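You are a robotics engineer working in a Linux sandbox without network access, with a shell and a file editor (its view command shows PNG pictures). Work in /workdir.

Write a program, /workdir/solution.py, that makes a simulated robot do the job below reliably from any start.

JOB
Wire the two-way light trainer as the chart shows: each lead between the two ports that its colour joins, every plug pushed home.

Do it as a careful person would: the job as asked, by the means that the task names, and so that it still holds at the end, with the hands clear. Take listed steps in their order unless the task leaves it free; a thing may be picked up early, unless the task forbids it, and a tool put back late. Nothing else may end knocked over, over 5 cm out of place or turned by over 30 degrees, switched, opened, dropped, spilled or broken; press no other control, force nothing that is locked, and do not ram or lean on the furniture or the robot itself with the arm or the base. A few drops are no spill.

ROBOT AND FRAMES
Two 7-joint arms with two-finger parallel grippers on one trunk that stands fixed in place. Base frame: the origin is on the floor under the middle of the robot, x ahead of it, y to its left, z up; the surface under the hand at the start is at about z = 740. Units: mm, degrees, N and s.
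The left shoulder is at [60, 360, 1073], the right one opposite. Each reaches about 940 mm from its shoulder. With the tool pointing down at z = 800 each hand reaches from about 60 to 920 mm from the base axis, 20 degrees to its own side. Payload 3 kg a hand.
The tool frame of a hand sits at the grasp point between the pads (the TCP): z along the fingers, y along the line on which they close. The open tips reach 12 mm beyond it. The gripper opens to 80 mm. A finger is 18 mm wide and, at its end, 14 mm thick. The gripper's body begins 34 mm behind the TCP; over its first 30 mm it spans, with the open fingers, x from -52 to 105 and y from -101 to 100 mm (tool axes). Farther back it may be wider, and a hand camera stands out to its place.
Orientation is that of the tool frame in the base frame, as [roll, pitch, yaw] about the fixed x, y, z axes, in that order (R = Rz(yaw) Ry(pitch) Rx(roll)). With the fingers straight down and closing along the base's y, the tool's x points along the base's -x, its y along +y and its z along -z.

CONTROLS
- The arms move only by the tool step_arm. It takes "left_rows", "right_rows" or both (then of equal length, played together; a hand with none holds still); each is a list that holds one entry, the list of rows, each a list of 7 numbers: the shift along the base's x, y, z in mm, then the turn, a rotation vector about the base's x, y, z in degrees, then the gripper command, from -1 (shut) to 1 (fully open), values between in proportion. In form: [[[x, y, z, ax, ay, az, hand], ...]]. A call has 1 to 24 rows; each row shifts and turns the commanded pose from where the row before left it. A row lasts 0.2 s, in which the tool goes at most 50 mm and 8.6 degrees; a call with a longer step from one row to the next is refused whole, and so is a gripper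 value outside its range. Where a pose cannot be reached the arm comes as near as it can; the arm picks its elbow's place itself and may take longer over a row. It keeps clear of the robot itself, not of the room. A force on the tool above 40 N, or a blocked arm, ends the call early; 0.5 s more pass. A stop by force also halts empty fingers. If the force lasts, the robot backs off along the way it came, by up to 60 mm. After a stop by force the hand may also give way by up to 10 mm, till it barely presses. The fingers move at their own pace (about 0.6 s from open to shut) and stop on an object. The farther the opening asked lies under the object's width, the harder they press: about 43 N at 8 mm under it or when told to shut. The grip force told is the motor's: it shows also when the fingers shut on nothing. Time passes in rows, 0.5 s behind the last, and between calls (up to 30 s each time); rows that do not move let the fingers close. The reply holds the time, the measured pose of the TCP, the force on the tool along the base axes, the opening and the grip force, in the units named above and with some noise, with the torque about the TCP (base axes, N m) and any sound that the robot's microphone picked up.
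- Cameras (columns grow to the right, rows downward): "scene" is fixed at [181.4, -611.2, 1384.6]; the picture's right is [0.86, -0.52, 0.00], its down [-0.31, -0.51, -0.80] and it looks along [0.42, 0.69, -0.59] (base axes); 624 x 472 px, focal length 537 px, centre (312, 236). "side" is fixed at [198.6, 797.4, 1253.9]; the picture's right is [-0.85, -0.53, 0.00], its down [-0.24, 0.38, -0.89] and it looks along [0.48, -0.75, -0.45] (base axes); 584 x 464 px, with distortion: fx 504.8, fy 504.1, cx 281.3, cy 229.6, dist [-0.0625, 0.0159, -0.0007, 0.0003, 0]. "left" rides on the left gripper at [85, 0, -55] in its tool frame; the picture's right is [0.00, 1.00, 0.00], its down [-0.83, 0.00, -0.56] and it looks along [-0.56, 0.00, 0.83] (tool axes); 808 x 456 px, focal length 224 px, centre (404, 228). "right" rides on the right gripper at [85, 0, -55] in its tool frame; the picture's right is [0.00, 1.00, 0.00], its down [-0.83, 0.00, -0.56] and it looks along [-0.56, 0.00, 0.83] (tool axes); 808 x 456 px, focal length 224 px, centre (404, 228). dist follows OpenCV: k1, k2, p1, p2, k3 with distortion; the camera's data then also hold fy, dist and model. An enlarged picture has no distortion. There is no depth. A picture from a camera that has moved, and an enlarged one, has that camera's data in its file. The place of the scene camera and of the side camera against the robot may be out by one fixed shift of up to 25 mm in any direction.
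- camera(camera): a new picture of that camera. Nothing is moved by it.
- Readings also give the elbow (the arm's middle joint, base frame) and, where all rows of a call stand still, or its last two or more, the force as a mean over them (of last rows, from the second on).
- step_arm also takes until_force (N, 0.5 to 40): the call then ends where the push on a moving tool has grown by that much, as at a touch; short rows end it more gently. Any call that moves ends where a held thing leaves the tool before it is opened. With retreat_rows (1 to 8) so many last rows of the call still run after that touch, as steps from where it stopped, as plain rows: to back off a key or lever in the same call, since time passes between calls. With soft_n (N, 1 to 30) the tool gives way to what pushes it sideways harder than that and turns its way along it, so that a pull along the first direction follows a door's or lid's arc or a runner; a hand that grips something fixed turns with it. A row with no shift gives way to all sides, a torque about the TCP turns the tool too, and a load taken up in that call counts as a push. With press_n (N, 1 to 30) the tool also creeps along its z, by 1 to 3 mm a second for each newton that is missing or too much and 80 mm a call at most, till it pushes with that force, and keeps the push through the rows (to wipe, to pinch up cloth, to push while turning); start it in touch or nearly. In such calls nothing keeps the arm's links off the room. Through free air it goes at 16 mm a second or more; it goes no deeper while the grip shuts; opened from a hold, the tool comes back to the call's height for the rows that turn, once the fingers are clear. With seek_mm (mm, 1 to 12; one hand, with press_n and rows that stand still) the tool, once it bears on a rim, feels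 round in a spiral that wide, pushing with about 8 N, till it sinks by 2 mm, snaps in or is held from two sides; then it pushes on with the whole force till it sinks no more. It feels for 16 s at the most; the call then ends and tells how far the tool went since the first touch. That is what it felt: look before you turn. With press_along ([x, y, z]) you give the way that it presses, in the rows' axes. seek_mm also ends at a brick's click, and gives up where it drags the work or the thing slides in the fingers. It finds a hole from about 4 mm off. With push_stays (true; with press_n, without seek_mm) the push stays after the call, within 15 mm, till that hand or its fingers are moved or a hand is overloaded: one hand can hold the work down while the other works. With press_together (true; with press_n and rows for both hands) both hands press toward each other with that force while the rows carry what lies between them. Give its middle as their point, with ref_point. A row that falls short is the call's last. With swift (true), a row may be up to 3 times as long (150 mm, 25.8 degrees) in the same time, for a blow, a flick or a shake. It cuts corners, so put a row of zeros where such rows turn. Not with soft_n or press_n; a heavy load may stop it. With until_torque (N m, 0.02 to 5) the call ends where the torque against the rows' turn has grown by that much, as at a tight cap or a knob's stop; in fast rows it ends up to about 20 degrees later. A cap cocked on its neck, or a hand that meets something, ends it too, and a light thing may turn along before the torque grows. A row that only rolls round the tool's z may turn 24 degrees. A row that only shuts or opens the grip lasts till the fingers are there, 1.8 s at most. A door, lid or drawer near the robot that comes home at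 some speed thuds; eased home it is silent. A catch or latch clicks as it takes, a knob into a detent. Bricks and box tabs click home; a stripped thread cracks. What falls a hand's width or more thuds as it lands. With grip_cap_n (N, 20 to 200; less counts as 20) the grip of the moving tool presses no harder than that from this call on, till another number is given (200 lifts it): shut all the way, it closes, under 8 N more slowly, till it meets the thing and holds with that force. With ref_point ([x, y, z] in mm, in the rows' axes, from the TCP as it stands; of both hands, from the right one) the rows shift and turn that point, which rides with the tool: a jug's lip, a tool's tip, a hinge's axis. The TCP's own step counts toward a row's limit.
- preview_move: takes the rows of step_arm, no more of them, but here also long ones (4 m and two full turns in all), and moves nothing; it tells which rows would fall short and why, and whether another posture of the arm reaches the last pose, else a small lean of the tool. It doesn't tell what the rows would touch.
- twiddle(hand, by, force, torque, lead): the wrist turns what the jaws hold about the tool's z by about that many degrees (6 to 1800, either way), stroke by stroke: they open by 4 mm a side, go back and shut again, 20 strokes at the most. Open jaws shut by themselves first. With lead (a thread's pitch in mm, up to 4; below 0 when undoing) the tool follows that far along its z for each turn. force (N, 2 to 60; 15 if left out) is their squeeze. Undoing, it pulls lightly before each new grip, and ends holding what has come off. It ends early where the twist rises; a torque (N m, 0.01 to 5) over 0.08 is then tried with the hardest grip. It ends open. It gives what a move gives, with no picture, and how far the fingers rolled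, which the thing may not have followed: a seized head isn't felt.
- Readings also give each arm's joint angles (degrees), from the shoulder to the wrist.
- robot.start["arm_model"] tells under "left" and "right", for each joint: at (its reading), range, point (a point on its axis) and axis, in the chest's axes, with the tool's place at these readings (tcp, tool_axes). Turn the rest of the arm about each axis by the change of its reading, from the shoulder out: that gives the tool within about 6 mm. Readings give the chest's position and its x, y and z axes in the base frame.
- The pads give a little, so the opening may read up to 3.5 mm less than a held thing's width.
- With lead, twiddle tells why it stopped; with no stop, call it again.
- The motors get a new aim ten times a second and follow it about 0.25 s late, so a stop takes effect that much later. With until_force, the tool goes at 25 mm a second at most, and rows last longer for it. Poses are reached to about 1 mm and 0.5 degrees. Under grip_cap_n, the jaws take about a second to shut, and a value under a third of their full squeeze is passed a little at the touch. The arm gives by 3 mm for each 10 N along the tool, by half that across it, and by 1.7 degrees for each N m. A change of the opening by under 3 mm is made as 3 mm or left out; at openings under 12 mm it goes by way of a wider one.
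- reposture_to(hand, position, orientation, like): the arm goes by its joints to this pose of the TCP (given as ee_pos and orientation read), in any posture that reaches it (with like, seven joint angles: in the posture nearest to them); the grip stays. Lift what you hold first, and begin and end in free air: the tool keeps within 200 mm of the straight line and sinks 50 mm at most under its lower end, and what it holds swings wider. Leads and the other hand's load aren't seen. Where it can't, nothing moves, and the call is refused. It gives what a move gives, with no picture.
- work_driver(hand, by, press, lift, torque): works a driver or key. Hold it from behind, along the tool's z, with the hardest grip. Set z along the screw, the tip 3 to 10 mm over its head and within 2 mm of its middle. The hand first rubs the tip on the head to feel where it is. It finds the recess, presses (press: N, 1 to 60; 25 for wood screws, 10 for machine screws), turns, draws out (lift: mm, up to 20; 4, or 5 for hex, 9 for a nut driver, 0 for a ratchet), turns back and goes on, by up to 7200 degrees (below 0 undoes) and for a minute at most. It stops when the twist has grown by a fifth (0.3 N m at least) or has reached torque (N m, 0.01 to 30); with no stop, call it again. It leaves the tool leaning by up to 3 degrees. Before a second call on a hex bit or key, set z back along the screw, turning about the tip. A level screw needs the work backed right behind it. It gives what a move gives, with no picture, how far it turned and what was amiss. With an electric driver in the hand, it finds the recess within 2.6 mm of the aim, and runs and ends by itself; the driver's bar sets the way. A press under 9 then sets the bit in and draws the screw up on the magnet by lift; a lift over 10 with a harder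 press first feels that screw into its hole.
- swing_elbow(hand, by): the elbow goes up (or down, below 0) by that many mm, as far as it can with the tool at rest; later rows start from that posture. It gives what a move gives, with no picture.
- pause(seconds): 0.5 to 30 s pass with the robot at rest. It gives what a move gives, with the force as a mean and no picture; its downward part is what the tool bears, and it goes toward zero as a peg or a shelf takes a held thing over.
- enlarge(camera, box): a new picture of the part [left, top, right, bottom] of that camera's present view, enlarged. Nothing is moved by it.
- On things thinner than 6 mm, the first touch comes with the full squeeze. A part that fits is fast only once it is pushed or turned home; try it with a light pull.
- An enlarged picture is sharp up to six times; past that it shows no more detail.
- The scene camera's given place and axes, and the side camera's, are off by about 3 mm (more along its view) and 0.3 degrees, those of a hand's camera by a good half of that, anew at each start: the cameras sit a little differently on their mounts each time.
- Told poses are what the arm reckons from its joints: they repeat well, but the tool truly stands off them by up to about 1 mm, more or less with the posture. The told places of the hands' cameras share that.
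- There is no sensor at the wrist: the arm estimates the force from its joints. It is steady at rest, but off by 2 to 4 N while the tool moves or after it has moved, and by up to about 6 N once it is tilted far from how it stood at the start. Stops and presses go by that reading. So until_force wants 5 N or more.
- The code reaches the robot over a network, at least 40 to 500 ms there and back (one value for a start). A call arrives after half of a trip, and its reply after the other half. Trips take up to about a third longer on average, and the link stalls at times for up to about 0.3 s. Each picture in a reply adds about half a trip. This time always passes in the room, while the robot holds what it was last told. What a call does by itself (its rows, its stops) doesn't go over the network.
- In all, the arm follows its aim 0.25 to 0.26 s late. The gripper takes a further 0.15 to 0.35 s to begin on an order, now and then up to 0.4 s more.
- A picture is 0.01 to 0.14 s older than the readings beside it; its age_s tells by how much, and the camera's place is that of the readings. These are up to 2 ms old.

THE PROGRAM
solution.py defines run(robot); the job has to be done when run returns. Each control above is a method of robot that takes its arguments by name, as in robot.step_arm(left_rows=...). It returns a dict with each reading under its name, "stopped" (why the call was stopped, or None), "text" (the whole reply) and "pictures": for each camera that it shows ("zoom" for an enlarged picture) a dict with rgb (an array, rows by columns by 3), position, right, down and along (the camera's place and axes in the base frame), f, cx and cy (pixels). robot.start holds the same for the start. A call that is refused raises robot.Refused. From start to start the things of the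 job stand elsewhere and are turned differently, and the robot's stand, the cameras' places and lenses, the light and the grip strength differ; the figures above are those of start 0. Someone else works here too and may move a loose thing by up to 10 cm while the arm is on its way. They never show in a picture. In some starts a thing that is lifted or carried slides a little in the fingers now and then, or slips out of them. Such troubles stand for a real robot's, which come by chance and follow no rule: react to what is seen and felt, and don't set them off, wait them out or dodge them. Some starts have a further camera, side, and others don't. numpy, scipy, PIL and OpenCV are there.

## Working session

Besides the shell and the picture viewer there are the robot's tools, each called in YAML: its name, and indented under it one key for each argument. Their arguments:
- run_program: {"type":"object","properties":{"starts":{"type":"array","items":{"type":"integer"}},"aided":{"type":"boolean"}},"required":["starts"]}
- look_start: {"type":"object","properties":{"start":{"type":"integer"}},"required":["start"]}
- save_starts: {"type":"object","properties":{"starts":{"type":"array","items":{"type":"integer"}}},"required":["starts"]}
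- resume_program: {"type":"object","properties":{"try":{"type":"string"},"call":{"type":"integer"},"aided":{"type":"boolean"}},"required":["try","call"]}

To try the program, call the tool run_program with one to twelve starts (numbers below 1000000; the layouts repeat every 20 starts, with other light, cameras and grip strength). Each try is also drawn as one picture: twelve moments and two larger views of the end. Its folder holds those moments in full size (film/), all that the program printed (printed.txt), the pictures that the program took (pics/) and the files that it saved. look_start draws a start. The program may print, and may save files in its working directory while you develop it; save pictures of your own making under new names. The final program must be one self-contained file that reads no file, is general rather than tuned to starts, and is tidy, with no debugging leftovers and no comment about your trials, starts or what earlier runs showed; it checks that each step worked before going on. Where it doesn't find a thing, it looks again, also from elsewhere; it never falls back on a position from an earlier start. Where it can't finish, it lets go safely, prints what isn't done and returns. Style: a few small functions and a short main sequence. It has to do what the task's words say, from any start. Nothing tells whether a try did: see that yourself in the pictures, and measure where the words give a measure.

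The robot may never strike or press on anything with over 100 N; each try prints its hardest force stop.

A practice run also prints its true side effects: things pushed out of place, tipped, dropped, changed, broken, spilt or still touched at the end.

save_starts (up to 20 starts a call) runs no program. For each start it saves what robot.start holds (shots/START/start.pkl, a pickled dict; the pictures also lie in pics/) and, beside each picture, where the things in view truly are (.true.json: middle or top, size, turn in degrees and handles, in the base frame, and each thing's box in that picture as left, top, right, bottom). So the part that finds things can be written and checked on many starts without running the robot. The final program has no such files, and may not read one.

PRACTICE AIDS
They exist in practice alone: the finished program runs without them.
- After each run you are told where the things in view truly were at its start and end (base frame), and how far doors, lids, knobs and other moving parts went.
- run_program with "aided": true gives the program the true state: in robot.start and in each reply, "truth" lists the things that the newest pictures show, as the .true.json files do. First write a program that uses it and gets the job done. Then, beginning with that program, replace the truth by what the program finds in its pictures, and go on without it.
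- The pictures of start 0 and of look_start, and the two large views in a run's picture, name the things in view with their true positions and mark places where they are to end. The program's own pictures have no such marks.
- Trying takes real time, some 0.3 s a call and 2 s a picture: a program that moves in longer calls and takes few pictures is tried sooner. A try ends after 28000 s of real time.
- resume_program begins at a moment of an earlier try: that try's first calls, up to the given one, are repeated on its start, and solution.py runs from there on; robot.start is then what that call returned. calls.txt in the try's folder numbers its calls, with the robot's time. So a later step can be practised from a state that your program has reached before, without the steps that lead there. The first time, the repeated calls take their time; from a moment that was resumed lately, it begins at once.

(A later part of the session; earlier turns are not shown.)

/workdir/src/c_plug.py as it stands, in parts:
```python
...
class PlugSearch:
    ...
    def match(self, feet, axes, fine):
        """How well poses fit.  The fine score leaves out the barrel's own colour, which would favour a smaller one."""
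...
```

```bash
cd /workdir && cat src/d_plan.py
```

```text
# ---------------------------------------------------------------- planning a lead's walk

LEANS = np.array([4.0, 11.0, 18.0, 24.0, -4.0, -11.0])
LEAN_COSTS = np.array([0.0, 0.3, 1.0, 3.0, 0.3, 0.9])
NOSE = np.array([115.0, 0.0, -62.0])  # the camera's outer end, over which an arch can hook
HULL = np.array([(-52, y, -34) for y in (-50, 50)] + [(x, y, -34) for x in (-35, 35) for y in (-101, 101)]
                + [(108, y, z) for y in (-28, 28) for z in (-34, -75)], float)
RUN_UPS = np.array([40.0, 60.0, 80.0])  # from how far behind the hand comes to a plug, pushing its arch ahead
RUN_UP_RISKS = np.array([5.0, 2.0, 0.8])
MAX_SPAN = 202.0  # the farthest that a lead's plugs may stand apart
NO_WAY = 200.0    # the cost of a lead that cannot be brought to its ports
HANG = np.array([30.0, 0.0, -250.0])  # the usual place of a plug's tip that hangs from a hand by its lead
HANG_LEAN = -18.0                     # with this lean the camera sees it
BLANK = tint(np.ones(3), np.ones(3))
SUPPLY = {port for port, name in enumerate(PORT_NAMES) if name.startswith('SUPPLY')}

Move = namedtuple('Move', 'hand source target anchor pick_yaw place_yaw lean swing twist run_up')


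class Lead:
    """The two ports that a lead is to join, and the holes that its plugs are in."""

    def __init__(self, ports, holes, colour):
        self.ports, self.holes, self.colour = frozenset(ports), frozenset(holes), colour
        self.name = ' - '.join(PORT_NAMES[port] for port in ports)
        self.twist = 0.0
        self.lost = None  # about where its last plug left a hole or the fingers

    def shows(self, hand, view, foot):
        """Whether the hand's view has the lead's colour where a plug would stand."""
        colour = tint(plug_colour(view, foot), hand.white)
        return np.linalg.norm(colour - self.colour) < min(0.85, np.linalg.norm(colour - BLANK))


class Bench:
    """What is known of the work.  Its holes are the trainer's ports, then those of the racks."""

    def __init__(self, hands, trainer, face, racks, chart, leads):
        self.hands, self.trainer, self.face = hands, trainer, face
        self.racks, self.chart, self.leads = racks, chart, leads
        self.failures = []  # hand, hole and yaw of each stance that did not work

    @property
    def holes(self):
        return np.concatenate([placed(PORTS, self.trainer)] + [placed(RACK_HOLES, rack) for rack in self.racks])

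    def track(self, view):
        """Takes the trainer's pose from the view, even if it has been moved; False if it is not seen."""
        score, pose = follow_trainer(view, self.face, self.trainer, 15)
        if score < 0.25:
            far_score, far_pose = follow_trainer(view, self.face, self.trainer, 120)
            if far_score > max(1.3 * score, 0.18):
                score, pose = far_score, far_pose
        if score > 0.14:
            self.trainer = pose
        return score > 0.14


def strain(value, easy, limit):
    """A cost that is 0 up to `easy`, 1 at `limit`, and steep beyond it."""
    part = np.maximum((value - easy) / (limit - easy), 0)
    return part ** 2 + 100 * np.maximum(part - 1, 0)


def ramp(value, none, full):
    return np.clip((value - none) / (full - none), 0, 1)


def arch(ends):
    """Points along a lead that stands between two holes."""
    part = np.linspace(0.08, 0.92, 9)[:, None]
    rise = 0.88 * np.sqrt(max(112 ** 2 - ((ends[1] - ends[0]) ** 2).sum() / 4, 0))
    return ends[0] + part * (ends[1] - ends[0]) + (47 + 2 * rise * np.sqrt(part * (1 - part))) * UP


def route(start, goal, anchor, swing, count):
    """Places of a plug's foot on its way round the other plug, as high as the lead allows."""
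    first, last = (np.linalg.norm((end - anchor)[:2]) for end in (start, goal))
    middle = np.interp(abs(swing), [40, 110], [min(first, last), 62])
    time = np.linspace(0, 1, count)
    turned = np.interp(time, [0.1, 0.9], [0, 1])
    radius = np.interp(time, [0, 0.35, 0.65, 1], [first, middle, middle, last])
    points = anchor + radius[:, None] * heading(bearing(start - anchor) + swing * turned)
    slack = np.sqrt(np.maximum(170 ** 2 - radius ** 2, 0))
    least = np.interp(time, [0, 0.2, 1], [start[2], goal[2], goal[2]]) + PIN + 14
    points[:, 2] = np.maximum(anchor[2] + np.minimum(slack, 95), least)
    return points, turned


class Planner:
    """Weighs the ways to move one lead among the others, which stand where they are or as `layout` has them."""

    def __init__(self, bench, lead, layout=None):
        self.bench, self.hands, self.holes = bench, bench.hands, bench.holes
        layout = dict(zip(bench.leads, layout or [other.holes for other in bench.leads]))
        others = [sorted(holes) for other, holes in layout.items() if other is not lead]
        self.taken = set().union(*others)
        self.free = set(range(len(PORTS))) - self.taken
        self.plugs = self.holes[sorted(self.taken)]
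        self.arches = np.array([arch(self.holes[pair]) for pair in others if len(pair) == 2])
        self.chart_axes = Rot.from_euler('ZYX', bench.chart[3:], degrees=True).as_matrix()
        self.stances, self.lanes = {}, {}

    def gaps_to_arches(self, points):
        """How far each point of each arch lies from the points: sideways, and above them."""
        offset = self.arches - points[..., None, None, :]
        return np.hypot(offset[..., 0], offset[..., 1]), offset[..., 2]

    def pose_cost(self, hand, points, yaws, leans):
        """What the arm's reach, the chart's nearness and arches at the camera cost."""
        axes = tool_axes(yaws, leans)
        hull = (points[..., None, :] + HULL @ axes - self.bench.chart[:3]) @ self.chart_axes
        chart_gap = np.maximum(-hull[..., 0], np.abs(hull[..., 1]) - CHART_HALF_WIDTH).min(axis=-1)
        gap, above = self.gaps_to_arches(points + NOSE @ axes)
        hooking = (ramp(gap, 65, 25) * ramp(above, -10, 20)).max(axis=-1).sum(axis=-1)
        return strain(hand.stretch(points, axes[..., 2, :]), 672, MAX_STRETCH) + strain(chart_gap, 25, 5) + 4 * hooking

    def stance(self, hand, hole):
        """The hand's possible yaws at a hole, and their costs for each lean."""
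        if (hand, hole) not in self.stances:
            foot = self.holes[hole]
            yaws = hand.yaw_for(foot, WRIST_ANGLES)
            back, grasp = -heading(yaws), foot + GRIP_HEIGHT * UP
            cost = np.max([self.pose_cost(hand, grasp + part * RUN_UPS[0] * (back + 0.75 * UP), yaws, LEANS[:, None])
                           for part in (0, 0.5, 1)], axis=0)
            behind, aside = back @ (self.plugs - foot).T, np.abs(heading(yaws + 90) @ (self.plugs - foot).T)
            finger_gap = np.hypot(np.maximum(np.abs(behind) - 10, 0), np.maximum(aside - 26, 0)) - 6
            under = (behind > -58) & (behind < 114) & (aside < np.where(behind > 41, 34, 107))
            head_room = 18 + foot[2] - self.plugs[:, 2] + behind * np.tan(np.radians(LEANS))[:, None, None]
            cost += (1.5 * strain(finger_gap, 12, 2) + strain(np.where(under, head_room, 99), 10, -2)).sum(axis=-1)
            sight_gap = self.gaps_to_arches(grasp + np.array([25, 45, 65])[:, None, None] * back)[0].min(axis=(0, -1))
            cost += 3 * ramp(self.gaps_to_arches(foot)[0].min(axis=-1), 30, 15).sum()
            cost += 1.5 * ramp(sight_gap, 35, 5).sum(axis=-1) + 0.3 * strain(np.abs(WRIST_ANGLES + 45), 125, 151)
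            for failed_hand, failed_hole, yaw in self.bench.failures:
                cost += 4 * ramp(np.abs(yaws - yaw), 50, 0) * ((failed_hand, failed_hole) == (hand, hole))
            self.stances[hand, hole] = yaws, cost
        return self.stances[hand, hole]

    def stance_towards(self, hand, hole, anchor):
        """The same where the lead runs to `anchor`, and the lead's direction as each yaw counts it."""
        yaws, cost = self.stance(hand, hole)
        askew = wrap(bearing(self.holes[anchor] - self.holes[hole]) - yaws)
        return yaws, cost + 2.5 * strain(np.abs(askew), 15, 98), yaws + askew

    def run_ups(self, hand, hole, anchor):
        """For each lean and yaw, the cost and length of the best run-up.  A tall arch wants a long one."""
        yaws, line = self.stance(hand, hole)[0], (self.holes[anchor] - self.holes[hole])[:2]
        if (hand, hole) not in self.lanes:
            starts = self.holes[hole] + (GRIP_HEIGHT + 30) * UP - RUN_UPS[:, None, None] * heading(yaws)
            crossing = ramp(self.gaps_to_arches(starts)[0].min(axis=-1), 35, 5).sum(axis=-1)
            costs = self.pose_cost(hand, starts[:, None], yaws, LEANS[:, None]) + crossing[:, None]
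            self.lanes[hand, hole] = np.maximum.accumulate(costs) - costs[0]
        unruly = 1 if anchor < len(PORTS) else ramp(np.abs(wrap(bearing(line) - yaws)), 20, 50)
        costs = self.lanes[hand, hole] + RUN_UPS[:, None, None] / 400
        costs = costs + RUN_UP_RISKS[:, None, None] * unruly * ramp(np.linalg.norm(line), 185, 135)
        return costs.min(axis=0), RUN_UPS[costs.argmin(axis=0)]

    def best_stance(self, hand, hole, anchor):
        """The cost, yaw and lean of the hand's best stance at a hole."""
        yaws, cost, _ = self.stance_towards(hand, hole, anchor)
        lean, yaw = np.unravel_index((cost + LEAN_COSTS[:, None]).argmin(), cost.shape)
        return cost[lean, yaw] + LEAN_COSTS[lean], yaws[yaw], LEANS[lean]

    def hanging_stance(self, hand, hole, hang=HANG, slant=0.0):
        """The hand's possible yaws for lowering a plug that hangs from it into a rack's inner hole, and their costs.

        At yaw 0 the plug's tip is `hang` from the hand, and its top leans towards `slant`.
        """
        yaws = hand.yaw_for(self.holes[hole], WRIST_ANGLES[2:-2])
        start = self.holes[hole] - Rot.from_euler('z', yaws[:, None], degrees=True).apply(hang)
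        poses = np.array([start + 20 * UP, start - 70 * heading(yaws + slant) - 28 * UP])
        askew = wrap(yaws + slant - bearing(self.holes[hole] - self.holes[hole ^ 1]))
        return yaws, self.pose_cost(hand, poses, yaws, HANG_LEAN).sum(axis=0) + np.abs(askew) / 40

    def route_cost(self, points):
        """What it costs to carry a plug along these points past the other leads."""
        tips = points - PIN * UP
        gap, above = self.gaps_to_arches(tips)
        crossing = ramp(gap.min(axis=-1), 35, 5) * (0.7 + 3 * ramp(above[..., 0], 10, 30))
        offset = self.plugs - tips[:, None]
        grazing = ramp(offset[..., 2], -62, -50) * strain(np.hypot(offset[..., 0], offset[..., 1]), 28, 14)
        return crossing.max(axis=0).sum() + grazing.max()

    def move(self, hand, source, target, anchor, twist):
        """The cheapest way for this hand to take a plug from one hole to another: cost, move."""
        pick_yaws, pick_cost, pick_arch = self.stance_towards(hand, source, anchor)
        place_yaws, place_cost, place_arch = self.stance_towards(hand, target, anchor)
        swings, turns = np.round(place_arch - pick_arch[:, None], 3), place_yaws - pick_yaws[:, None]
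        twists = (twist + 2 * swings - turns) * (anchor < len(PORTS))  # a plug spins freely in a rack
        lane_cost, run_ups = self.run_ups(hand, source, anchor)
        ends = ((pick_cost + lane_cost)[:, :, None] + place_cost[:, None, :] + LEAN_COSTS[:, None, None]
                + 4 * strain(np.abs(twists), 60, 330) + np.abs(swings) / 400)
        best = (np.inf, None)
        for swing in np.unique(swings[ends.min(axis=0) < 40]):
            costs = np.where(swings == swing, ends, np.inf)
            lean, pick, place = np.unravel_index(np.argsort(costs, axis=None)[:10], costs.shape)
            points, turned = route(*self.holes[[source, target, anchor]], swing, 25)
            yaws = pick_yaws[pick, None] + turns[pick, place, None] * turned[2:-2:2]
            way = self.pose_cost(hand, points[2:-2:2] + GRIP_HEIGHT * UP, yaws, LEANS[lean, None]).max(axis=1)
            costs = costs[lean, pick, place] + way + self.route_cost(points)
            k = costs.argmin()
            if costs[k] < best[0]:
                best = costs[k], Move(hand, source, target, anchor, pick_yaws[pick[k]], place_yaws[place[k]],
                                      LEANS[lean[k]], swing, twists[pick[k], place[k]], run_ups[lean[k], pick[k]])
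        return best

    def walk(self, start, goal, twist):
        """The cheapest way to bring the lead from two holes to two ports, through free ports if need be: cost, moves."""
        done, ticket = set(), itertools.count()
        queue = [(0.0, next(ticket), 0.0, start, twist, [])]
        while queue and goal <= self.free:
            _, _, spent, state, twist, moves = heapq.heappop(queue)
            if state == goal:
                return spent, moves
            if state in done:
                continue
            done.add(state)
            for (source, anchor), target in itertools.product(itertools.permutations(state), self.free - state):
                span = np.linalg.norm((self.holes[target] - self.holes[anchor])[:2])
                after = frozenset((anchor, target))
                if not 60 < span < MAX_SPAN or after <= SUPPLY or after in done:
                    continue
                cost, move = min((self.move(hand, source, target, anchor, twist) for hand in self.hands),
                                 key=lambda option: option[0])
                if cost < 40:
                    cost += spent + 4 + 5 * strain(span, 155, MAX_SPAN)
                    heapq.heappush(queue, (cost + 4 * len(goal - after), next(ticket), cost, after,
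                                           move.twist, moves + [move]))
        return NO_WAY, []


def bridged(lead, other):
    """The ports of a lead that lie under the other one's arch."""
    line = arch(at_height(PORTS[sorted(other.ports)], 0))[:, :2]
    return [port for port in lead.ports if np.linalg.norm(line - PORTS[port], axis=1).min() < 15]


def reorderings(order):
    for task, place in itertools.product(order, range(len(order))):
        rest = [other for other in order if other is not task]
        yield rest[:place] + [task] + rest[place:]


def interleavings(order):
    """Where two leads bridge each other's ports: orders in which one waits, half done, till the other is in."""
    yield order
    for (first, second), spare in itertools.product(itertools.permutations(order, 2), range(len(PORTS))):
        ports = bridged(first[0], second[0]) if bridged(second[0], first[0]) else []
        for port in ports:
            if 60 < np.linalg.norm(PORTS[spare] - PORTS[port]) < 175 and not {port, spare} <= SUPPLY:
                rest = [task for task in order if task not in (first, second)]
                place = min(order.index(first), order.index(second))
                yield rest[:place] + [(first[0], frozenset((port, spare))), second, first] + rest[place:]


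def best_order(bench):
    """The tasks, each a lead and two ports for it, in the order in which the leads are least in each other's way."""
    @functools.lru_cache(None)
    def walk(lead, goal, layout, twist):
        return Planner(bench, lead, layout).walk(layout[bench.leads.index(lead)], goal, twist)

    def total(order):
        layout, twists, spent = {lead: lead.holes for lead in bench.leads}, {}, 0
        for lead, goal in order:
            cost, moves = walk(lead, goal, tuple(layout.values()), twists.get(lead, 0.0))
            layout[lead], twists[lead], spent = goal, moves[-1].twist if moves else 0.0, spent + cost
        return spent

    order = sorted(((lead, lead.ports) for lead in bench.leads), key=lambda task: -total([task]))
    while True:
        better = min(reorderings(order), key=total)
        if total(better) > total(order) - 0.3:
            dlog('order', total(order), total(min(interleavings(order), key=total)))
            return min(interleavings(order), key=total)
        order = better
```

```bash
cd /workdir && cat src/f_act.py
```

```text
# ---------------------------------------------------------------- moving a plug

MAX_GAP = 0.9  # a plug whose foot stands higher over its port is not home
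DITHER = 1.6 * np.array([(0, 0, 0), (0, 0, 0), (1, 0, 0), (-1, 0, 0), (0, 1, 0), (0, -1, 0)])


class HeldPlug:
    """A plug between a hand's fingers.  Its foot, its point and its swing are kept in the hand's frame."""

    def __init__(self, hand, foot, lean, tilt=0.0):
        self.hand, self.lean = hand, lean
        self.take(foot, tilt)

    def take(self, foot, tilt=0.0):
        """Shuts the fingers on the plug whose foot is there."""
        hand = self.hand
        hand.grip(0)
        dlog('grip', hand.width, hand.force)
        self.foot, self.swing, self.by_neck = hand.rot.inv().apply(foot - hand.pos), tilt - hand.lean, False
        if not 8.5 < hand.width < 14:
            raise Trouble('the fingers did not shut on the plug')

    @property
    def point(self):
        return self.foot - PIN * swung(self.swing)[0]

    @property
    def tip(self):
        return self.hand.pos + self.hand.rot.apply(self.point)

    @property
    def slide(self):
        """How far it has slid out of the fingers."""
        return -self.foot @ swung(self.swing)[0] - GRIP_HEIGHT

    @property
    def box(self):
        return self.hand.box_round(self.hand.pos + self.hand.rot.apply([0, 0, 35 + max(self.slide - 6, 0)]), 84)

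    def slid_off(self):
        """True once, when the fingers have slid off the barrel and hold the plug by its neck."""
        if self.hand.width < 1:
            raise Trouble('the plug slipped out of the fingers')
        if self.hand.width > 8 or self.by_neck:
            return False
        self.foot, self.by_neck = -(GRIP_HEIGHT + 18) * swung(self.swing)[0], True
        dlog('note', 'slid', self.hand.width)
        return True

    def bring(self, place, **options):
        """Brings the tip to `place`, with the plug as nearly upright as the hand has room and reach for."""
        hand = self.hand
        self.slid_off()
        for lean in np.linspace(np.clip(-self.swing, min(self.lean, -8) - 4, 33), self.lean, 6):
            rot = attitude(hand.yaw, lean)
            if hand.stretch(place - rot.apply(self.point), rot.apply(UP)) < MAX_STRETCH + 4:
                break
        hand.go(place - rot.apply(self.point), rot, **options)

    def pictures(self, *places):
        box, views = self.box, []
        for place in places:
            self.bring(place, stride=15)
            views.append(self.hand.look(box))
        return views

    def measure(self, views):
        """Takes its pose from the views; False if they do not show it clearly."""
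        fit = HeldPlugFit([self.hand.own(view) for view in views], self.foot, self.swing)
        clear = fit.quality > 0.52 or (fit.quality > 0.4 and np.linalg.norm(fit.tip - self.point) < 2.5)
        dlog('fit', clear, fit.swing + self.lean, fit.tip - self.point, fit.quality, self.slide, fit.tip)
        if clear:
            self.foot, self.swing = fit.foot, fit.swing
        return clear

    def rests_on(self, z):
        """Corrects its distance from the camera, knowing that the tip rests on the level z."""
        sight = self.point - self.hand.eye.origin
        self.foot = self.foot + sight * (z - self.tip[2]) / self.hand.rot.apply(sight)[2]


def grasp(bench, lead, hand, hole, yaw, lean, run_up):
    """Grips the lead's plug that stands in that hole.  The hand comes from behind and bends the arch away."""
    def path(*offsets):
        return [foot + (GRIP_HEIGHT + rise) * UP - behind * heading(yaw) for behind, rise in offsets]

    call_up(bench, hand)
    foot, hand.opening = bench.holes[hole], 26.0
    start, ready = path((run_up, 32), (40, 32))
    dtag('pre')
    hand.travel(at_height(start, TRAVEL_Z), yaw, lean)
    hand.straighten()
    if not hand.travel(start, yaw, lean) or (run_up > 40 and not hand.glide([ready], 16)):
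        raise Trouble('the hand did not get to the plug')
    if hole < len(PORTS):
        found = bench.track(hand.look())
        foot = bench.holes[hole]
    else:
        view = hand.look(hand.box_round(foot + 15 * UP, 70))
        seen, quality = find_standing_plug(view, foot)
        dlog('stand', seen - foot, quality, lead.shows(hand, view, seen))
        found, foot = quality > 0.35 and lead.shows(hand, view, seen), (seen + foot) / 2
    if not found and not any(failed == hole for _, failed, _ in bench.failures):
        raise Trouble('the plug was not seen where it was')
    dtag('grasp')
    way = path((30, 30), (16, 22), (6, 11), (0, 0))
    hand.glide(way, 20)
    dtag('open'); hand.look()
    if np.linalg.norm(hand.pos - way[-1]) > 4:
        raise Trouble('the fingers did not get down to the plug')
    return HeldPlug(hand, foot, lean)


def pull(plug):
    """Draws a plug out of its hole and makes sure that it has come along."""
    hand, start = plug.hand, plug.hand.pos
    dtag('pull')
    out = hand.go(start + (PIN + 14) * UP, stride=5) or hand.pos[2] > start[2] + 11
    if out and plug.slid_off():
        dtag('slid')
        out = plug.measure(plug.pictures(plug.tip + 16 * UP, plug.tip + 28 * UP))
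        if not out:
            hand.glide([start + 20 * UP], 8)
    if not out:
        raise Trouble('the plug did not come out')


def carrying_poses(bench, move, start):
    """The hand's poses on the way round the lead's other plug, for a plug whose foot starts there."""
    count = int(max(abs(move.place_yaw - move.pick_yaw) / 6.4, abs(move.swing) / 10, 12)) + 2
    points, turned = route(start, *bench.holes[[move.target, move.anchor]], move.swing, count)
    yaws = move.pick_yaw + turned * (move.place_yaw - move.pick_yaw)
    return [move.hand.within_reach(point + GRIP_HEIGHT * UP, attitude(yaw, move.lean))
            for point, yaw in zip(points, yaws)]


def carry(plug, poses):
    """Carries the plug through the poses, but not on where its lead pulls tight; gives how many it passed."""
    hand, passed = plug.hand, 0
    dtag('carry')
    for _ in range(3):
        plug.slid_off()
        lift = max(plug.slide - 4, 0) * UP
        if hand.follow([(pos + lift, rot) for pos, rot in poses[passed:]], stride=12, until_force=9):
            dlog('carried', hand.width, hand.force, np.array(hand.joints))
            return len(poses)
        passed = np.argmin([np.linalg.norm(pos + lift - hand.pos) + 100 * (rot * hand.rot.inv()).magnitude()
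                            for pos, rot in poses])
        dlog('note', 'tight', passed, len(poses), hand.pos - poses[0][0], hand.force)
        if np.linalg.norm(hand.force) > 9:
            break
    return passed


def find_port(bench, hand, hole, view):
    """Where the view shows the port; if it does not, where the print on the trainer's face puts it."""
    if hole >= len(PORTS):
        return measure_hole(view, bench.holes[hole])
    pixel = measure_port(view, bench.holes[hole])
    if pixel is None:
        dtag('wide')
        if bench.track(hand.look()):
            pixel = measure_port(view, bench.holes[hole])
    port = bench.holes[hole]
    dlog('port', pixel is not None, 0 if pixel is None else view.on_level(pixel, port[2]) - port)
    return port if pixel is None else view.on_level(pixel, port[2])


def aim(bench, plug, hole, anchor):
    """Measures the held plug and its port in pictures from several heights; gives the port's place."""
    over = bench.holes[hole] + 19 * UP
    up = UP + 0.45 * unit(at_height(bench.holes[anchor] - over, 0))  # keeps the lead slack
    plug.slid_off()
    dtag('first')
    views = plug.pictures(over + 15 * up, over)
    clear = plug.measure(views)
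    port = find_port(bench, plug.hand, hole, views[-1])
    dtag('higher')
    if not clear and not plug.measure(plug.pictures(over + 44 * up, over + 30 * up)):
        plug.measure(plug.pictures(over + 8 * up, port + 8 * UP))
    plug.bring(port + 8 * UP, stride=15)
    return port


def enter(plug, port, depth):
    """Lowers the tip into the port; gives how deep it got."""
    dtag('enter')
    for _ in range(3):
        plug.bring(port + 3 * UP)
        if np.linalg.norm((plug.tip - port)[:2]) < 0.5:
            break
    if np.linalg.norm((plug.tip - port)[:2]) > 3:
        raise Trouble('the hand did not get to the port')
    plug.bring(port - depth * UP, stride=2.5, until_force=12)
    dlog('enter', port[2] - plug.tip[2], (plug.tip - port)[:2], plug.hand.force)
    return port[2] - plug.tip[2]


def set_upright(plug, port):
    """Swings a plug that has turned between the pads back again, with its tip pressed into the port's mouth."""
    hand = plug.hand
    enter(plug, port, 2.0)
    tip, lean, tilt = plug.tip, hand.lean, plug.swing + hand.lean
    axis = swung(plug.swing)[0]
    arm = (PIVOT - plug.point) @ axis
    pivot = plug.point + arm * axis
    poses = []
    for part in np.linspace(0.2, 1, 5):
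        rot, rest = attitude(hand.yaw, lean + part * (plug.lean - lean)), np.radians((1 - part) * tilt)
        poses.append((tip + arm * (np.cos(rest) * UP + np.sin(rest) * heading(hand.yaw)) - rot.apply(pivot), rot))
    dtag('upright')
    hand.press(poses, 7)
    dlog('note', 'upright', tilt, lean, hand.force)
    hand.go(hand.pos + 22 * UP, stride=6)
    plug.foot, plug.swing = pivot - (arm - PIN) * swung(-plug.lean)[0], -plug.lean


def regrip(plug, port):
    """Stands an entered plug that has slid in the fingers in its port, and grips it lower down."""
    hand = plug.hand
    plug.bring(port - 11 * UP, stride=2.5, until_force=6)
    foot = at_height(port, plug.tip[2] + PIN)
    dtag('regrip'); dlog('note', 'regrip', plug.slide, foot[2] - port[2])
    hand.grip(20.0)
    hand.follow([(foot + GRIP_HEIGHT * UP, attitude(hand.yaw, plug.lean))], stride=5)
    plug.take(foot)


def push_home(plug, port):
    """Pushes an entered plug down till it sits on its port; where it binds, the hand sways while it presses."""
    hand = plug.hand
    hand.heard = ''
    start, sway = hand.pos, heading(hand.yaw)
    inward = unit(at_height(hand.shoulder - start, 0))  # the arm gives outward as it pushes
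    way = PIN + 10 + plug.tip[2] - port[2]
    dtag('push')
    hand.follow([(start + 0.5 * way * -UP + 1.5 * inward, hand.rot), (start - way * UP + 1.8 * inward, hand.rot)],
                stride=2.5, until_force=26)
    for step, shift in enumerate((2, -4, 5.5, -7, 8, -9, None)):
        dtag('seat')
        depth, gap = port[2] - plug.tip[2], seat_gap(hand.look(plug.box), port)
        dlog('push', depth, 'none' if gap is None else gap, bool(hand.reply['stopped']), hand.force, 'snap' in hand.heard)
        if ('snap' in hand.heard and depth > PIN - 1.5) if gap is None else gap < MAX_GAP:
            return True
        if shift is None or depth < 7 or (gap is None and depth > PIN + 2):
            return False
        dtag('wiggle')
        hand.press([(hand.pos + shift * part * np.copysign(1, sway @ inward) * sway, hand.rot)
                    for part in (0.25, 0.5, 0.75, 1, 1)], 21 + step)


def insert(bench, plug, hole, anchor):
    """Puts the held plug into a hole; False if several tries fail."""
    hand = plug.hand
    for attempt, dither in enumerate(DITHER):
        port = aim(bench, plug, hole, anchor)
        for _ in range(3):
            if abs(plug.swing + hand.lean) > 4 or (attempt and abs(plug.swing + plug.lean) > 10):
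                set_upright(plug, port)
                port = aim(bench, plug, hole, anchor)
        depth = enter(plug, port + hand.rot.apply(dither), 7.0)
        if depth > 3 and (plug.by_neck or plug.slide > 7):
            regrip(plug, port)
        if depth > 3 and (push_home(plug, port) if hole < len(PORTS) else hand.glide([hand.pos - 9 * UP], 12)):
            return True
        dtag('miss'); hand.look(plug.box)
        if depth < -1.2:
            plug.rests_on(port[2])
        hand.go(hand.pos + (port[2] + 14 - plug.tip[2]) * UP, stride=6)
    return False


def other_yaw(bench, lead, move):
    """The best yaw at the move's port that is not far from the hand's present one."""
    yaws, cost, _ = Planner(bench, lead).stance_towards(move.hand, move.target, move.anchor)
    return yaws[(cost[LEANS == move.lean] + strain(np.abs(yaws - move.hand.yaw), 30, 60)).argmin()]


def withdraw(bench, hand):
    """Lets go and rises clear of the leads, feeling for any that has caught on a finger or the camera."""
    def rise(z, force):
        return hand.creep([at_height(hand.pos, z)], max(force + min(hand.force[2] + 3, 0), 5))

    dtag('release')
    hand.go(hand.pos + 4 * UP)
    if hand.pos[2] < bench.trainer[2] + 60 and not rise(bench.trainer[2] + 62, 6.5):
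        hand.go(hand.pos - 8 * UP)
    low, back, left = hand.pos, -heading(hand.yaw), heading(hand.yaw + 90)
    ways = (RUN_UPS[0] * back, 0 * back, 50 * left, -50 * left, -45 * back, RUN_UPS[-1] * back)
    for force, shift in itertools.product((6.5, 9, 14), ways):
        hand.creep([low + shift, low + shift + 6 * UP], force + 2)
        if hand.force[2] > -force and rise(TRAVEL_Z - 45, force):
            return
        dlog('note', 'caught', hand.pos - low, hand.force); dtag('caught'); hand.look()
        hand.go(at_height(hand.pos, min(low[2], hand.pos[2])), stride=10)
    raise Snagged('a lead hangs on the %s hand' % hand.name)


def deliver(bench, lead, plug, move):
    """Takes the held plug to its port, or else back to where it came from."""
    hand, poses = plug.hand, carrying_poses(bench, move, bench.holes[move.source])
    lead.holes, plug.lean = frozenset([move.anchor]), move.lean
    passed = carry(plug, poses)
    home = passed == len(poses) and insert(bench, plug, move.target, move.anchor)
    if passed == len(poses) and not home:
        bench.failures.append((hand, move.target, hand.yaw))
        yaw = other_yaw(bench, lead, move)
        dlog('note', 'reyaw', hand.yaw, yaw)
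        hand.follow([(hand.pos + 25 * UP, hand.rot), (hand.pos + 25 * UP, attitude(yaw, move.lean))])
        home = insert(bench, plug, move.target, move.anchor)
    if home:
        lead.holes, lead.twist = lead.holes | {move.target}, move.twist
        return
    dlog('note', 'back', passed)
    hand.follow(poses[1:passed][::-1], stride=12)
    lead.holes |= {move.source}
    if not insert(bench, plug, move.source, move.anchor):
        plug.bring(bench.holes[move.source] - 5 * UP, stride=2.5, until_force=6)
    raise Trouble('the plug had to go back')


@contextlib.contextmanager
def working(bench, lead, hand, hole=None, yaw=0.0):
    """Whatever happens to a lead's plug in there, the hand lets go and gets clear.  A failed stance is noted."""
    try:
        yield
    except Trouble:
        bench.failures.append((hand, hole, yaw))
        raise
    finally:
        lead.lost = hand.pos
        hand.grip(24.0 if hand.width > 1 else 50.0)
        withdraw(bench, hand)
        dtag('after'); hand.look()


def move_plug(bench, lead, move):
    """Takes one of a lead's plugs from its hole to a port."""
    dlog('MOVE', lead.name, move.hand.name, np.array(move[1:4]), np.array(move[4:]).round())
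    with working(bench, lead, move.hand, move.source, move.pick_yaw):
        plug = grasp(bench, lead, move.hand, move.source, move.pick_yaw, move.lean, move.run_up)
        pull(plug)
        deliver(bench, lead, plug, move)
```

```bash
cd /workdir && cat src/g_fetch.py src/h_job.py
```

```text
# ---------------------------------------------------------------- getting a fallen plug back
# The lead is lifted by one plug.  The other one then hangs below it and is lowered into a rack.

HANG_Z = 1160.0  # a hand at this height lifts a whole lead clear of the others
RIGHTING = ((0, 5), (5, 10), (5, 18), (20, 22), (5, 28))  # farther back and down, once a hanging plug is upright
SIDES = ((0, -15), (-60, -15), (60, -15), (-120, 0))  # wrist angles and leans for looking at a place from all round


def nearest_hand(bench, place):
    return min(bench.hands, key=lambda hand: np.linalg.norm(place - hand.shoulder))


def seen_standing(lead, hand, view, foot):
    seen, quality = find_standing_plug(view, foot)
    dlog('note', 'stands', seen - foot, quality, lead.shows(hand, view, seen), lead.shows(hand, view, seen - 16 * UP))
    return quality > 0.45 and np.linalg.norm(seen - foot) < 4 and all(lead.shows(hand, view, seen - k * UP) for k in (0, 16))


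def stands_in(bench, lead, hole):
    """Whether one of the lead's plugs is seen standing in that hole."""
    foot = bench.holes[hole]
    hand = nearest_hand(bench, foot)
    call_up(bench, hand)
    dtag('stands')
    views = (hand.look_from(foot + MIDDLE * UP, hand.yaw_for(foot, wrist), lean - 8, 250, 110) for wrist, lean in SIDES)
    return any(seen_standing(lead, hand, view, foot) for view in views)


class HangingPlug:
    """The plug that hangs from a hand by its lead.  Its middle and its tip are counted from the hand's place."""

    def __init__(self, bench, lead, hand):
        self.hand = hand
        self.tints = lead.colour, [other.colour for other in bench.leads if other is not lead]

    @property
    def tip(self):
        return self.middle - (MIDDLE + PIN) * self.axis

    def oddness(self, middle, axis):
        """How unlikely a pose is: it hangs near the plumb line, and its top leans away from that."""
        out = (middle - self.hand.pos) * [1, 1, 0]
        far = np.linalg.norm(out, axis=-1, keepdims=True)
        usual = unit(UP + 0.3 * out / np.maximum(far, 15))
        return 0.06 * np.log1p(np.square((axis - usual) / 0.09).sum(axis=-1)) + 0.4 * ramp(far[..., 0], 60, 140)

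    def search(self, near, height):
        self.view = self.hand.look(self.hand.box_round(self.hand.pos + near, height))
        return PlugSearch([self.view], self.hand.white, *self.tints, self.oddness)

    def find(self):
        """Lets it come to rest and looks for it; False if it is not seen."""
        hand = self.hand
        hand.rest(3)
        for height in (190, 300):
            search = self.search(25 * heading(hand.yaw) - 205 * UP, height)
            grid = np.mgrid[-100:100:2, -100:100:2, 0:1].transpose(1, 2, 3, 0) + hand.pos - 215 * UP
            sights = [unit(point - self.view.origin) for point in (grid, hand.pos + hand.rot.apply([0, 0, 18]))]
            grid[sights[0] @ sights[1] > 0.984] = np.nan
            score, middle, self.axis = search.find(grid)
            self.middle = middle - hand.pos
            dlog('note', 'hangs', score, self.tip, np.degrees(np.arccos(self.axis[2])), wrap(bearing(self.axis) - hand.yaw))
            if score > 0.45:
                return True
        return False

    def measure(self):
        """Lets it come to rest and takes its pose from a close look."""
        self.hand.rest(3)
        search = self.search(self.middle - 10 * self.axis, 100)
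        _, middle, axis = search.refine(self.hand.pos + self.middle, self.axis, False)
        _, middle, self.axis = search.refine(middle, axis, True)
        self.middle = middle - 2 * unit(middle - self.view.origin) - self.hand.pos  # blur makes it look slimmer

    def stand_in(self, hole, dither):
        """Sets its tip in the hole's mouth, draws it upright by its lead, and lets it sink in."""
        hand = self.hand
        hand.go(hole + 14 * UP + 6 * unit(self.axis * [1, 1, 0]) - self.tip, stride=5)
        self.measure()
        ahead, tilt = unit(self.axis * [1, 1, 0]), np.degrees(np.arccos(self.axis[2]))
        touch = measure_hole(self.view, hole) - self.tip + (0.5 + dither[0]) * ahead + dither[1] * UP
        dlog('note', 'aimed', self.tip, tilt)
        hand.go(touch + 6 * UP, stride=2)
        hand.rest(2)
        dtag('right')
        hand.go(touch - 4 * UP, stride=2)
        back = -(2.7 * tilt + 10) * ahead
        hand.follow([(touch + back - more * ahead - down * UP, hand.rot) for more, down in RIGHTING], stride=3)


def thread(bench, lead, hand, hole):
    """Lifts the held lead clear, and lowers its other plug into a rack's inner hole; False if that keeps failing."""
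    planner, plug, foot = Planner(bench, lead), HangingPlug(bench, lead, hand), bench.holes[hole]
    row = (foot + bench.holes[hole ^ 1]) / 2
    yaws, cost = planner.hanging_stance(hand, hole)
    dtag('dangle')
    hand.glide([at_height(hand.pos, HANG_Z)], 12)
    hand.travel(at_height(row, HANG_Z), yaws[cost.argmin()], HANG_LEAN)
    hang, slant = HANG, 0.0
    if plug.find():
        hang, slant = Rot.from_euler('z', -hand.yaw, degrees=True).apply(plug.tip), bearing(plug.axis) - hand.yaw
    yaws, cost = planner.hanging_stance(hand, hole, hang, slant)
    for dither in ((0, 0), (0, 0), (-1.5, -3), (1.5, 2), (0, 0)):
        dtag('hang')
        yaw = yaws[cost.argmin()]
        hand.go(hand.pos + max(foot[2] + 60 - hang[2] - hand.pos[2], 0) * UP, stride=8)
        hand.travel(row + 60 * UP - Rot.from_euler('z', yaw, degrees=True).apply(hang), yaw, HANG_LEAN)
        if plug.find():
            dtag('aim')
            plug.stand_in(foot, dither)
            if seen_standing(lead, hand, hand.look(hand.box_round(foot + MIDDLE * UP, 110)), foot):
                return True
        cost = cost + 1.5 * ramp(np.abs(yaws - yaw), 50, 0)
    return False


def ways_back(bench, lead, goal):
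    """For each free row of the racks: the cost of wiring the lead from there, and its first move."""
    planner = Planner(bench, lead)
    for hole in range(len(PORTS), len(bench.holes), 2):
        if not {hole, hole + 1} & planner.taken:
            cost, moves = planner.walk(frozenset((hole, hole + 1)), goal, 0.0)
            if moves:
                yield cost + planner.hanging_stance(moves[0].hand, moves[0].anchor)[1].min(), moves[0]


def fetch(bench, lead, goal):
    """Takes a lead by its standing plug, stands its fallen plug in a rack, and puts the held one in a port."""
    if not lead.holes:
        raise Trouble('both plugs are loose')
    (source,), planner = lead.holes, Planner(bench, lead)
    towards = min(set(range(len(bench.holes))) - {source}, key=lambda hole: np.linalg.norm(bench.holes[hole] - lead.lost))
    ways = list(ways_back(bench, lead, goal))
    if not ways:
        raise Trouble('there is no way back to the ports')
    _, move = min(ways, key=lambda way: way[0] + planner.best_stance(way[1].hand, source, towards)[0])
    hand, anchor = move.hand, bench.holes[move.anchor]
    _, yaw, lean = planner.best_stance(hand, source, towards)
    dlog('MOVE', lead.name, hand.name, np.array([source, move.target, move.anchor]), np.array([yaw, *move[5:]]).round())
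    with working(bench, lead, hand, source, yaw):
        plug = grasp(bench, lead, hand, source, yaw, lean, RUN_UPS[-1])
        pull(plug)
        lead.holes = frozenset()
        threaded = thread(bench, lead, hand, move.anchor)
        swing = wrap(bearing(bench.holes[move.source] - anchor) - bearing(hand.pos - anchor))
        down = move._replace(target=move.source, pick_yaw=hand.yaw, place_yaw=move.pick_yaw, swing=swing)
        carry(plug, carrying_poses(bench, down, hand.pos - 70 * UP))
        deliver(bench, lead, plug, move)
        if not threaded:
            raise Trouble('the fallen plug did not go into the rack')


# ---------------------------------------------------------------- the job

def wire(bench, lead, goal):
    """Walks a lead to those ports.  Where a step fails, it looks again and plans anew."""
    for _ in range(7):
        try:
            if len(lead.holes) < 2:
                fetch(bench, lead, goal)
            for move in Planner(bench, lead).walk(lead.holes, goal, lead.twist)[1]:
                move_plug(bench, lead, move)
            return
        except Trouble as trouble:
            print('%s: %s' % (lead.name, trouble))
            dlog('note', 'trouble', trouble)
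            look_again(bench)
            lead.holes = frozenset(hole for hole in lead.holes if stands_in(bench, lead, hole))


def inspect(bench, owners):
    """Looks at the ports from several sides: those that never show their lead's plug home, and those seen empty."""
    doubtful, empty = set(owners), set()
    for hand in bench.hands:
        for yaw, lean in ((0, -24), (-35, -24), (35, -24), (-65, -24), (18, -12), (65, -24), (-18, -12)):
            half = [port for port in doubtful - empty if (PORTS[port, 1] >= 0) == (hand.side > 0)]
            if not half:
                break
            call_up(bench, hand)
            dtag('audit')
            view = hand.look_from(bench.holes[half].mean(axis=0), hand.side * yaw, lean, 300, 170)
            bench.track(view)
            for port in half:
                foot = bench.holes[port]
                gap, seen = seat_gap(view, foot), owners[port].shows(hand, view, foot)
                if seen and gap is not None and gap < MAX_GAP:
                    doubtful.remove(port)
                elif not seen and measure_port(view, foot, 31) is not None:
                    empty.add(port)
            dlog('looked', hand.name, yaw, sorted(doubtful & set(half)), sorted(empty))
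    dlog('audit', sorted(doubtful), sorted(empty))
    return doubtful - empty, empty


def press_again(bench, lead, port):
    """Presses on the top of a plug that stands in its port, with the fingers shut."""
    anchor, = lead.holes - {port}
    planner = Planner(bench, lead)
    hand = min(bench.hands, key=lambda hand: planner.best_stance(hand, port, anchor))
    _, yaw, lean = planner.best_stance(hand, port, anchor)
    dlog('MOVE', lead.name, hand.name, np.array([port, port, anchor]), np.array([yaw, yaw, lean]).round())
    call_up(bench, hand)
    hand.opening = 0.0
    top, back = bench.holes[port] + PLUG_HEIGHT * UP - attitude(yaw, lean).apply(FINGERTIP), -heading(yaw)
    dtag('thumb')
    if hand.travel(top + 60 * back + 90 * UP, yaw, lean):
        hand.glide([top + 45 * back + 50 * UP, top + 16 * back + 24 * UP, top + 14 * UP], 12)
        dtag('open'); hand.look(); dlog('note', 'over', hand.pos - top, hand.force)
        if np.linalg.norm((hand.pos - top)[:2]) < 4:
            hand.follow([(top - 16 * UP, hand.rot)], stride=2.5, until_force=24)
            hand.look(); dlog('note', 'thumb', hand.pos - top, hand.force)
    bench.failures.append((hand, port, yaw))
    withdraw(bench, hand)


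def finish(bench):
    """Checks every plug and mends what is amiss; gives what is still not done in the end."""
    for rounds_left in (3, 2, 1, 0):
        owners = {port: lead for lead in bench.leads if lead.holes == lead.ports for port in lead.ports}
        loose, empty = inspect(bench, owners)
        for port in empty:
            owners[port].holes, owners[port].lost = owners[port].holes - {port}, bench.holes[port]
        unwired = [lead for lead in bench.leads if lead.holes != lead.ports]
        if not (loose or unwired) or not rounds_left:
            return (['the plug in %s is not seen home' % PORT_NAMES[port] for port in loose]
                    + [lead.name + ' is not wired' for lead in unwired])
        for port in loose:
            if owners[port] not in unwired:
                press_again(bench, owners[port], port)
        for lead in unwired:
            wire(bench, lead, lead.ports)


def run(robot):
    hands = [Hand(robot, 'left'), Hand(robot, 'right')]
    try:
        bench = survey(robot, hands)
        for lead, goal in best_order(bench):
            wire(bench, lead, goal)
        undone = finish(bench)
        for hand in hands:
            park(hand)
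    except (Trouble, Snagged) as trouble:
        undone = [str(trouble)]
    print('Not done: ' + '; '.join(undone) if undone else 'Done: every lead is in its ports.')
```

```bash
cd /workdir && python3 - <<'E'
import glob,re
from collections import Counter
seqs=[]
for f in sorted(glob.glob('runs/027_*/log.txt')+glob.glob('runs/029_*/log.txt')+glob.glob('runs/038_*/log.txt')):
    cur=[]
    for l in open(f):
        m=re.match(r'\[(\d+) ([\d.]+)\] (\w+) (.*)',l)
        if not m: continue
        if m[3]=='enter':
            if cur: seqs.append((f,cur))
            cur=[('enter',m[1],m[4].split()[0])]
        elif m[3]=='push' and cur:
            p=m[4].split(); cur.append(('push',p[0],p[1],p[2][0],p[-1][0]))
    if cur: seqs.append((f,cur))
c=Counter(len(s)-1 for f,s in seqs); print(sorted(c.items()))
for f,s in seqs:
    if len(s)>2: print(f.split('/')[1], s[0][1:], ' | '.join(' '.join(x[1:]) for x in s[1:]))
E
```

```text
[(0, 16), (1, 349), (2, 2), (3, 3), (5, 1), (6, 2), (7, 14)]
027_start14 ('510', '5.76') 16.75 1.60 F F | 16.94 1.60 F F | 16.75 1.60 F F | 16.83 1.40 F F | 17.16 2.00 F F | 17.33 1.40 F F | 17.65 2.00 F F
027_start21 ('311', '5.77') 18.96 3.00 T T | 22.56 -0.40 F T
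027_start28 ('305', '5.26') 16.46 none F F | 17.16 none F F | 17.86 none F F | 18.96 none F F | 20.36 none F F
027_start28 ('330', '4.75') 15.74 none F F | 15.74 none F F | 16.04 1.40 F F | 16.44 none F F | 17.85 none F F | 19.04 none F F | 22.85 none F F
027_start28 ('353', '4.36') 15.83 none F T | 15.83 none F T | 15.83 none F T | 15.82 none F T | 15.93 none F T | 15.92 none F T | 16.04 none F T
027_start28 ('388', '4.92') 15.64 none F F | 15.65 none F F | 15.74 none F F | 15.75 none F F | 16.24 none F F | 18.26 none F T
027_start34 ('503', '5.75') 17.74 -0.20 F T | 20.50 4.60 F F | 25.20 -0.20 F F
027_start38 ('488', '5.32') 18.52 0.00 F T | 20.40 none F F
027_start39 ('258', '4.94') 15.94 3.20 F F | 16.04 3.20 F F | 18.34 none F T
027_start39 ('522', '5.15') 11.63 6.20 T F | 13.52 3.80 F F | 17.44 0.60 F T
029_start6 ('266', '6.80') 18.60 none F F | 18.60 none F F | 18.60 none F F | 18.60 none F F | 18.60 none F F | 18.70 none F F | 18.60 none F F
029_start6 ('297', '6.71') 18.30 none F F | 18.40 none F F | 18.30 none F F | 18.40 none F F | 18.30 none F F | 18.40 none F F | 18.30 none F F
029_start6 ('328', '6.99') 18.50 none F F | 18.50 none F F | 18.40 none F F | 18.50 none F F | 18.40 none F F | 18.50 none F F | 18.40 none F F
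029_start6 ('359', '7.79') 18.60 none F F | 18.60 none F F | 18.50 none F F | 18.60 none F F | 18.50 none F F | 18.60 none F F | 18.40 none F F
029_start6 ('391', '6.49') 18.50 none F F | 18.50 none F F | 18.50 none F F | 18.50 none F F | 18.40 none F F | 18.50 none F F | 18.50 none F F
029_start6 ('424', '6.70') 18.60 none F F | 18.60 none F F | 18.30 none F F | 18.40 none F F | 18.50 none T F | 18.69 none F F | 18.50 none F F
029_start6 ('455', '6.90') 18.40 none F F | 18.40 none F F | 18.50 none T F | 18.50 none F F | 18.40 none F F | 18.60 none T F | 18.60 none T F
029_start6 ('486', '6.91') 18.50 none F F | 18.50 none F F | 18.30 none F F | 18.30 none F F | 18.40 none T F | 18.59 none F F | 18.40 none F F
029_start6 ('517', '7.38') 18.60 none F F | 18.60 none F F | 18.60 none T F | 18.70 none F F | 18.50 none T F | 18.79 none F F | 18.60 none F F
029_start6 ('549', '7.29') 18.30 none F F | 18.30 none F F | 18.30 none F F | 18.30 none F F | 18.40 none T F | 18.69 none F F | 18.50 none F F
029_start6 ('581', '7.19') 18.50 none F F | 18.50 none F F | 18.40 none F F | 18.50 none F F | 18.40 none F F | 18.50 none F F | 18.60 none T F
029_start9 ('266', '5.97') 15.16 3.00 T F | 16.15 1.60 F F | 16.16 2.00 F F | 16.45 1.20 F F | 17.46 1.80 F F | 19.55 -0.40 F T
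```

```bash
cd /workdir && cat dev/show.py; cat dev/trace.py; sed -n '1,400p' runs/029_start6/log.txt | awk -F'[][ ]' '$2>=190 && $2<=300' | cut -c1-190
```

```text
# show.py cols width run:tag@index|index ...  (nearest picture to that call)
import sys; sys.path.insert(0,'/workdir/dev')
from off import *; from mont import mont
if os.path.exists('/workdir/tmp/a.jpg'): os.remove('/workdir/tmp/a.jpg')
ims=[]; cache={}
for a in sys.argv[3:]:
    if ':' in a: run,a=a.split(':')
    P=cache.setdefault(run,None) or pics(run); cache[run]=P
    t,i=a.split('@') if '@' in a else (None,a)
    p=min([p for p in P if t in(None,p[2])] or P,key=lambda p:abs(p[0]-int(i)))
    im=p[3]['rgb'][:,:,::-1].copy(); cv2.putText(im,f'{run[4:]} {p[0]} {p[2]}',(4,22),0,.8,(0,255,255),2); ims.append(im)
mont(ims,int(sys.argv[1]),int(sys.argv[2]),out='/workdir/tmp/a.jpg',gamma=.7)
# trace.py run from to [colour]: calls with pose, force, width, true plugs
import sys; sys.path.insert(0,'/workdir/dev')
from held import *
run,a,b=sys.argv[1],int(sys.argv[2]),int(sys.argv[3]); col=sys.argv[4] if len(sys.argv)>4 else '?'
C=calls(run); L={}
for l in open(f'/workdir/runs/{run}/log.txt'):
    m=re.match(r'\[(\d+) [\d.]+\] (.*)',l)
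    if m and m[2].split()[0] in('fit','push','enter','note','stand','port'): L.setdefault(int(m[1]),[]).append(re.sub(r'\s+',' ',m[2])[:48])
for i in range(a,b+1):
    n,k,r,t=C[i]; h='left' if 'left_rows' in k or k.get('hand')=='left' else 'right'
    T=[f"{np.array(x['centre'],int)}t{x['tilt']}" for x in r.get('truth') or [] if x['name']==col+' plug']
    if n in('camera','enlarge'):
        if i in L: print(i,t,'pic',' | '.join(L[i]))
        continue
    st=r['stopped'] or ''; st='' if not st else 'STOP' if 'as much as' in st else st[:90]
    print(i,t,np.array(r[h+'_ee_pos']).round(),'F',np.array(r[h+'_contact_force']).round(),'w',r[h+'_grip_width'],r.get('heard') or '',st,*T,' | '.join(L.get(i,[])))
[190 476.3] grip 11.30 [2.3 0.5 3.1]
[192 487.8] carried 11.30 [ 0.1 -1.1  2.2] [ 42.7  35.1 -24.   97.    3.6  53.1 -77.4]
[192 487.8] note DROP 12 31 [ 688.  -134.9  904.5]
[209 520.7] MOVE LAMP L - UPSTAIRS COM right [28  8 29] [ 103.  -59.    4. -138.   -0.   40.]
[212 527.2] straight [  2.5  26.   -0.8  82.7  -3.9  70.9 -99.8] None
[214 529.5] stand [-1.   0.2  0. ] 0.68 True
[217 535.0] grip 11.50 [-0.2  0.3  3.4]
[220 550.4] carried 11.50 [ 0.5 -1.6  0.5] [ 39.6  35.8 -21.1  97.7  20.6  51.   67.7]
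[224 553.1] fit True 1.85 [ 0.14 -0.36 -0.35] 0.61 0.22 [-2.99 -0.17 46.76]
[225 553.1] follow [634.84  49.41 780.18  -0.  ] 0.15
[225 553.1] port False 0
[230 560.6] enter 1.72 [ 0.92 -0.13] [0.1 0.5 4.7]
[236 565.2] fit False 61.28 [ 21.46  -0.86 -28.27] 0.51 -0.16 [18.47 -0.71 18.49]
[237 565.2] follow [635.04  48.8  780.18  -0.  ] 0.15
[237 565.2] port False 0
[241 570.5] fit True 81.03 [ 27.52  -0.58 -34.48] 0.53 -0.16 [24.53 -0.44 12.28]
[246 577.9] enter -0.55 [-0.89  2.26] [-5.5  4.3 20.2]
[247 583.3] note upright 65.43 -11.60 [ 10.3 -14.9   5.2]
[252 587.7] fit False 56.41 [22.9   0.19 -8.07] 0.47 -15.68 [21.13  0.19 23.2 ]
[253 587.7] follow [632.45  49.45 780.18  -0.02] 0.13
[253 587.7] follow [631.27  13.82 780.18  -0.01] 0.46
[253 587.7] port True [0.01 0.17 0.  ]
[257 597.1] fit False 25.66 [10.63  0.07 -2.21] 0.48 -15.68 [ 8.86  0.07 29.06]
[261 601.1] fit False -66.02 [-21.52   0.68 -15.64] 0.44 -15.68 [-23.29   0.68  15.63]
[266 607.8] enter 6.80 [ 1.07 -0.58] [ 1.1 -0.4  0.8]
[268 610.6] gap 3.80 0.21 0.47 [0. 0. 0.]
[268 610.6] push 18.60 none False [-5.7 -3.9 19.1] False
[270 613.5] gap 3.80 0.22 0.48 [0. 0. 0.]
[270 613.5] push 18.60 none False [-4.3 -5.7 20.6] False
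[272 616.4] gap 3.80 0.21 0.47 [0. 0. 0.]
[272 616.4] push 18.60 none False [-7.9 -1.  21.5] False
[274 619.3] gap 3.80 0.21 0.46 [0.2 0.  0. ]
[274 619.3] push 18.60 none False [-3.  -7.5 22.4] False
[276 623.1] gap 3.80 0.23 0.46 [0. 0. 0.]
[276 623.1] push 18.60 none False [-11.4  -0.1  24.1] False
[278 626.9] gap 3.80 0.23 0.45 [0. 0. 0.]
[278 626.9] push 18.70 none False [ -2.6 -11.2  24.3] False
[280 630.7] gap 3.80 0.33 0.35 [-0.6 -0.4  0. ]
[280 630.7] push 18.60 none False [-14.2   0.8  26.8] False
[286 636.5] fit False -63.70 [-21.51   1.22 -14.91] 0.43 -15.68 [-23.28   1.22  16.36]
[286 636.5] port True [ 0.05 -0.14  0.  ]
[290 640.6] fit False -41.98 [-14.38  -0.16  -5.39] 0.41 -15.68 [-16.15  -0.16  25.88]
[294 644.4] fit False 43.15 [15.99 -0.84 -6.23] 0.42 -15.68 [14.22 -0.84 25.04]
[297 649.0] enter 6.71 [0.12 0.11] [ 0.  -0.2  2.2]
[299 651.8] gap 3.80 0.39 0.27 [-0.4 -0.4  0. ]
[299 651.8] push 18.30 none False [-3.3 -3.1 19.2] False
```

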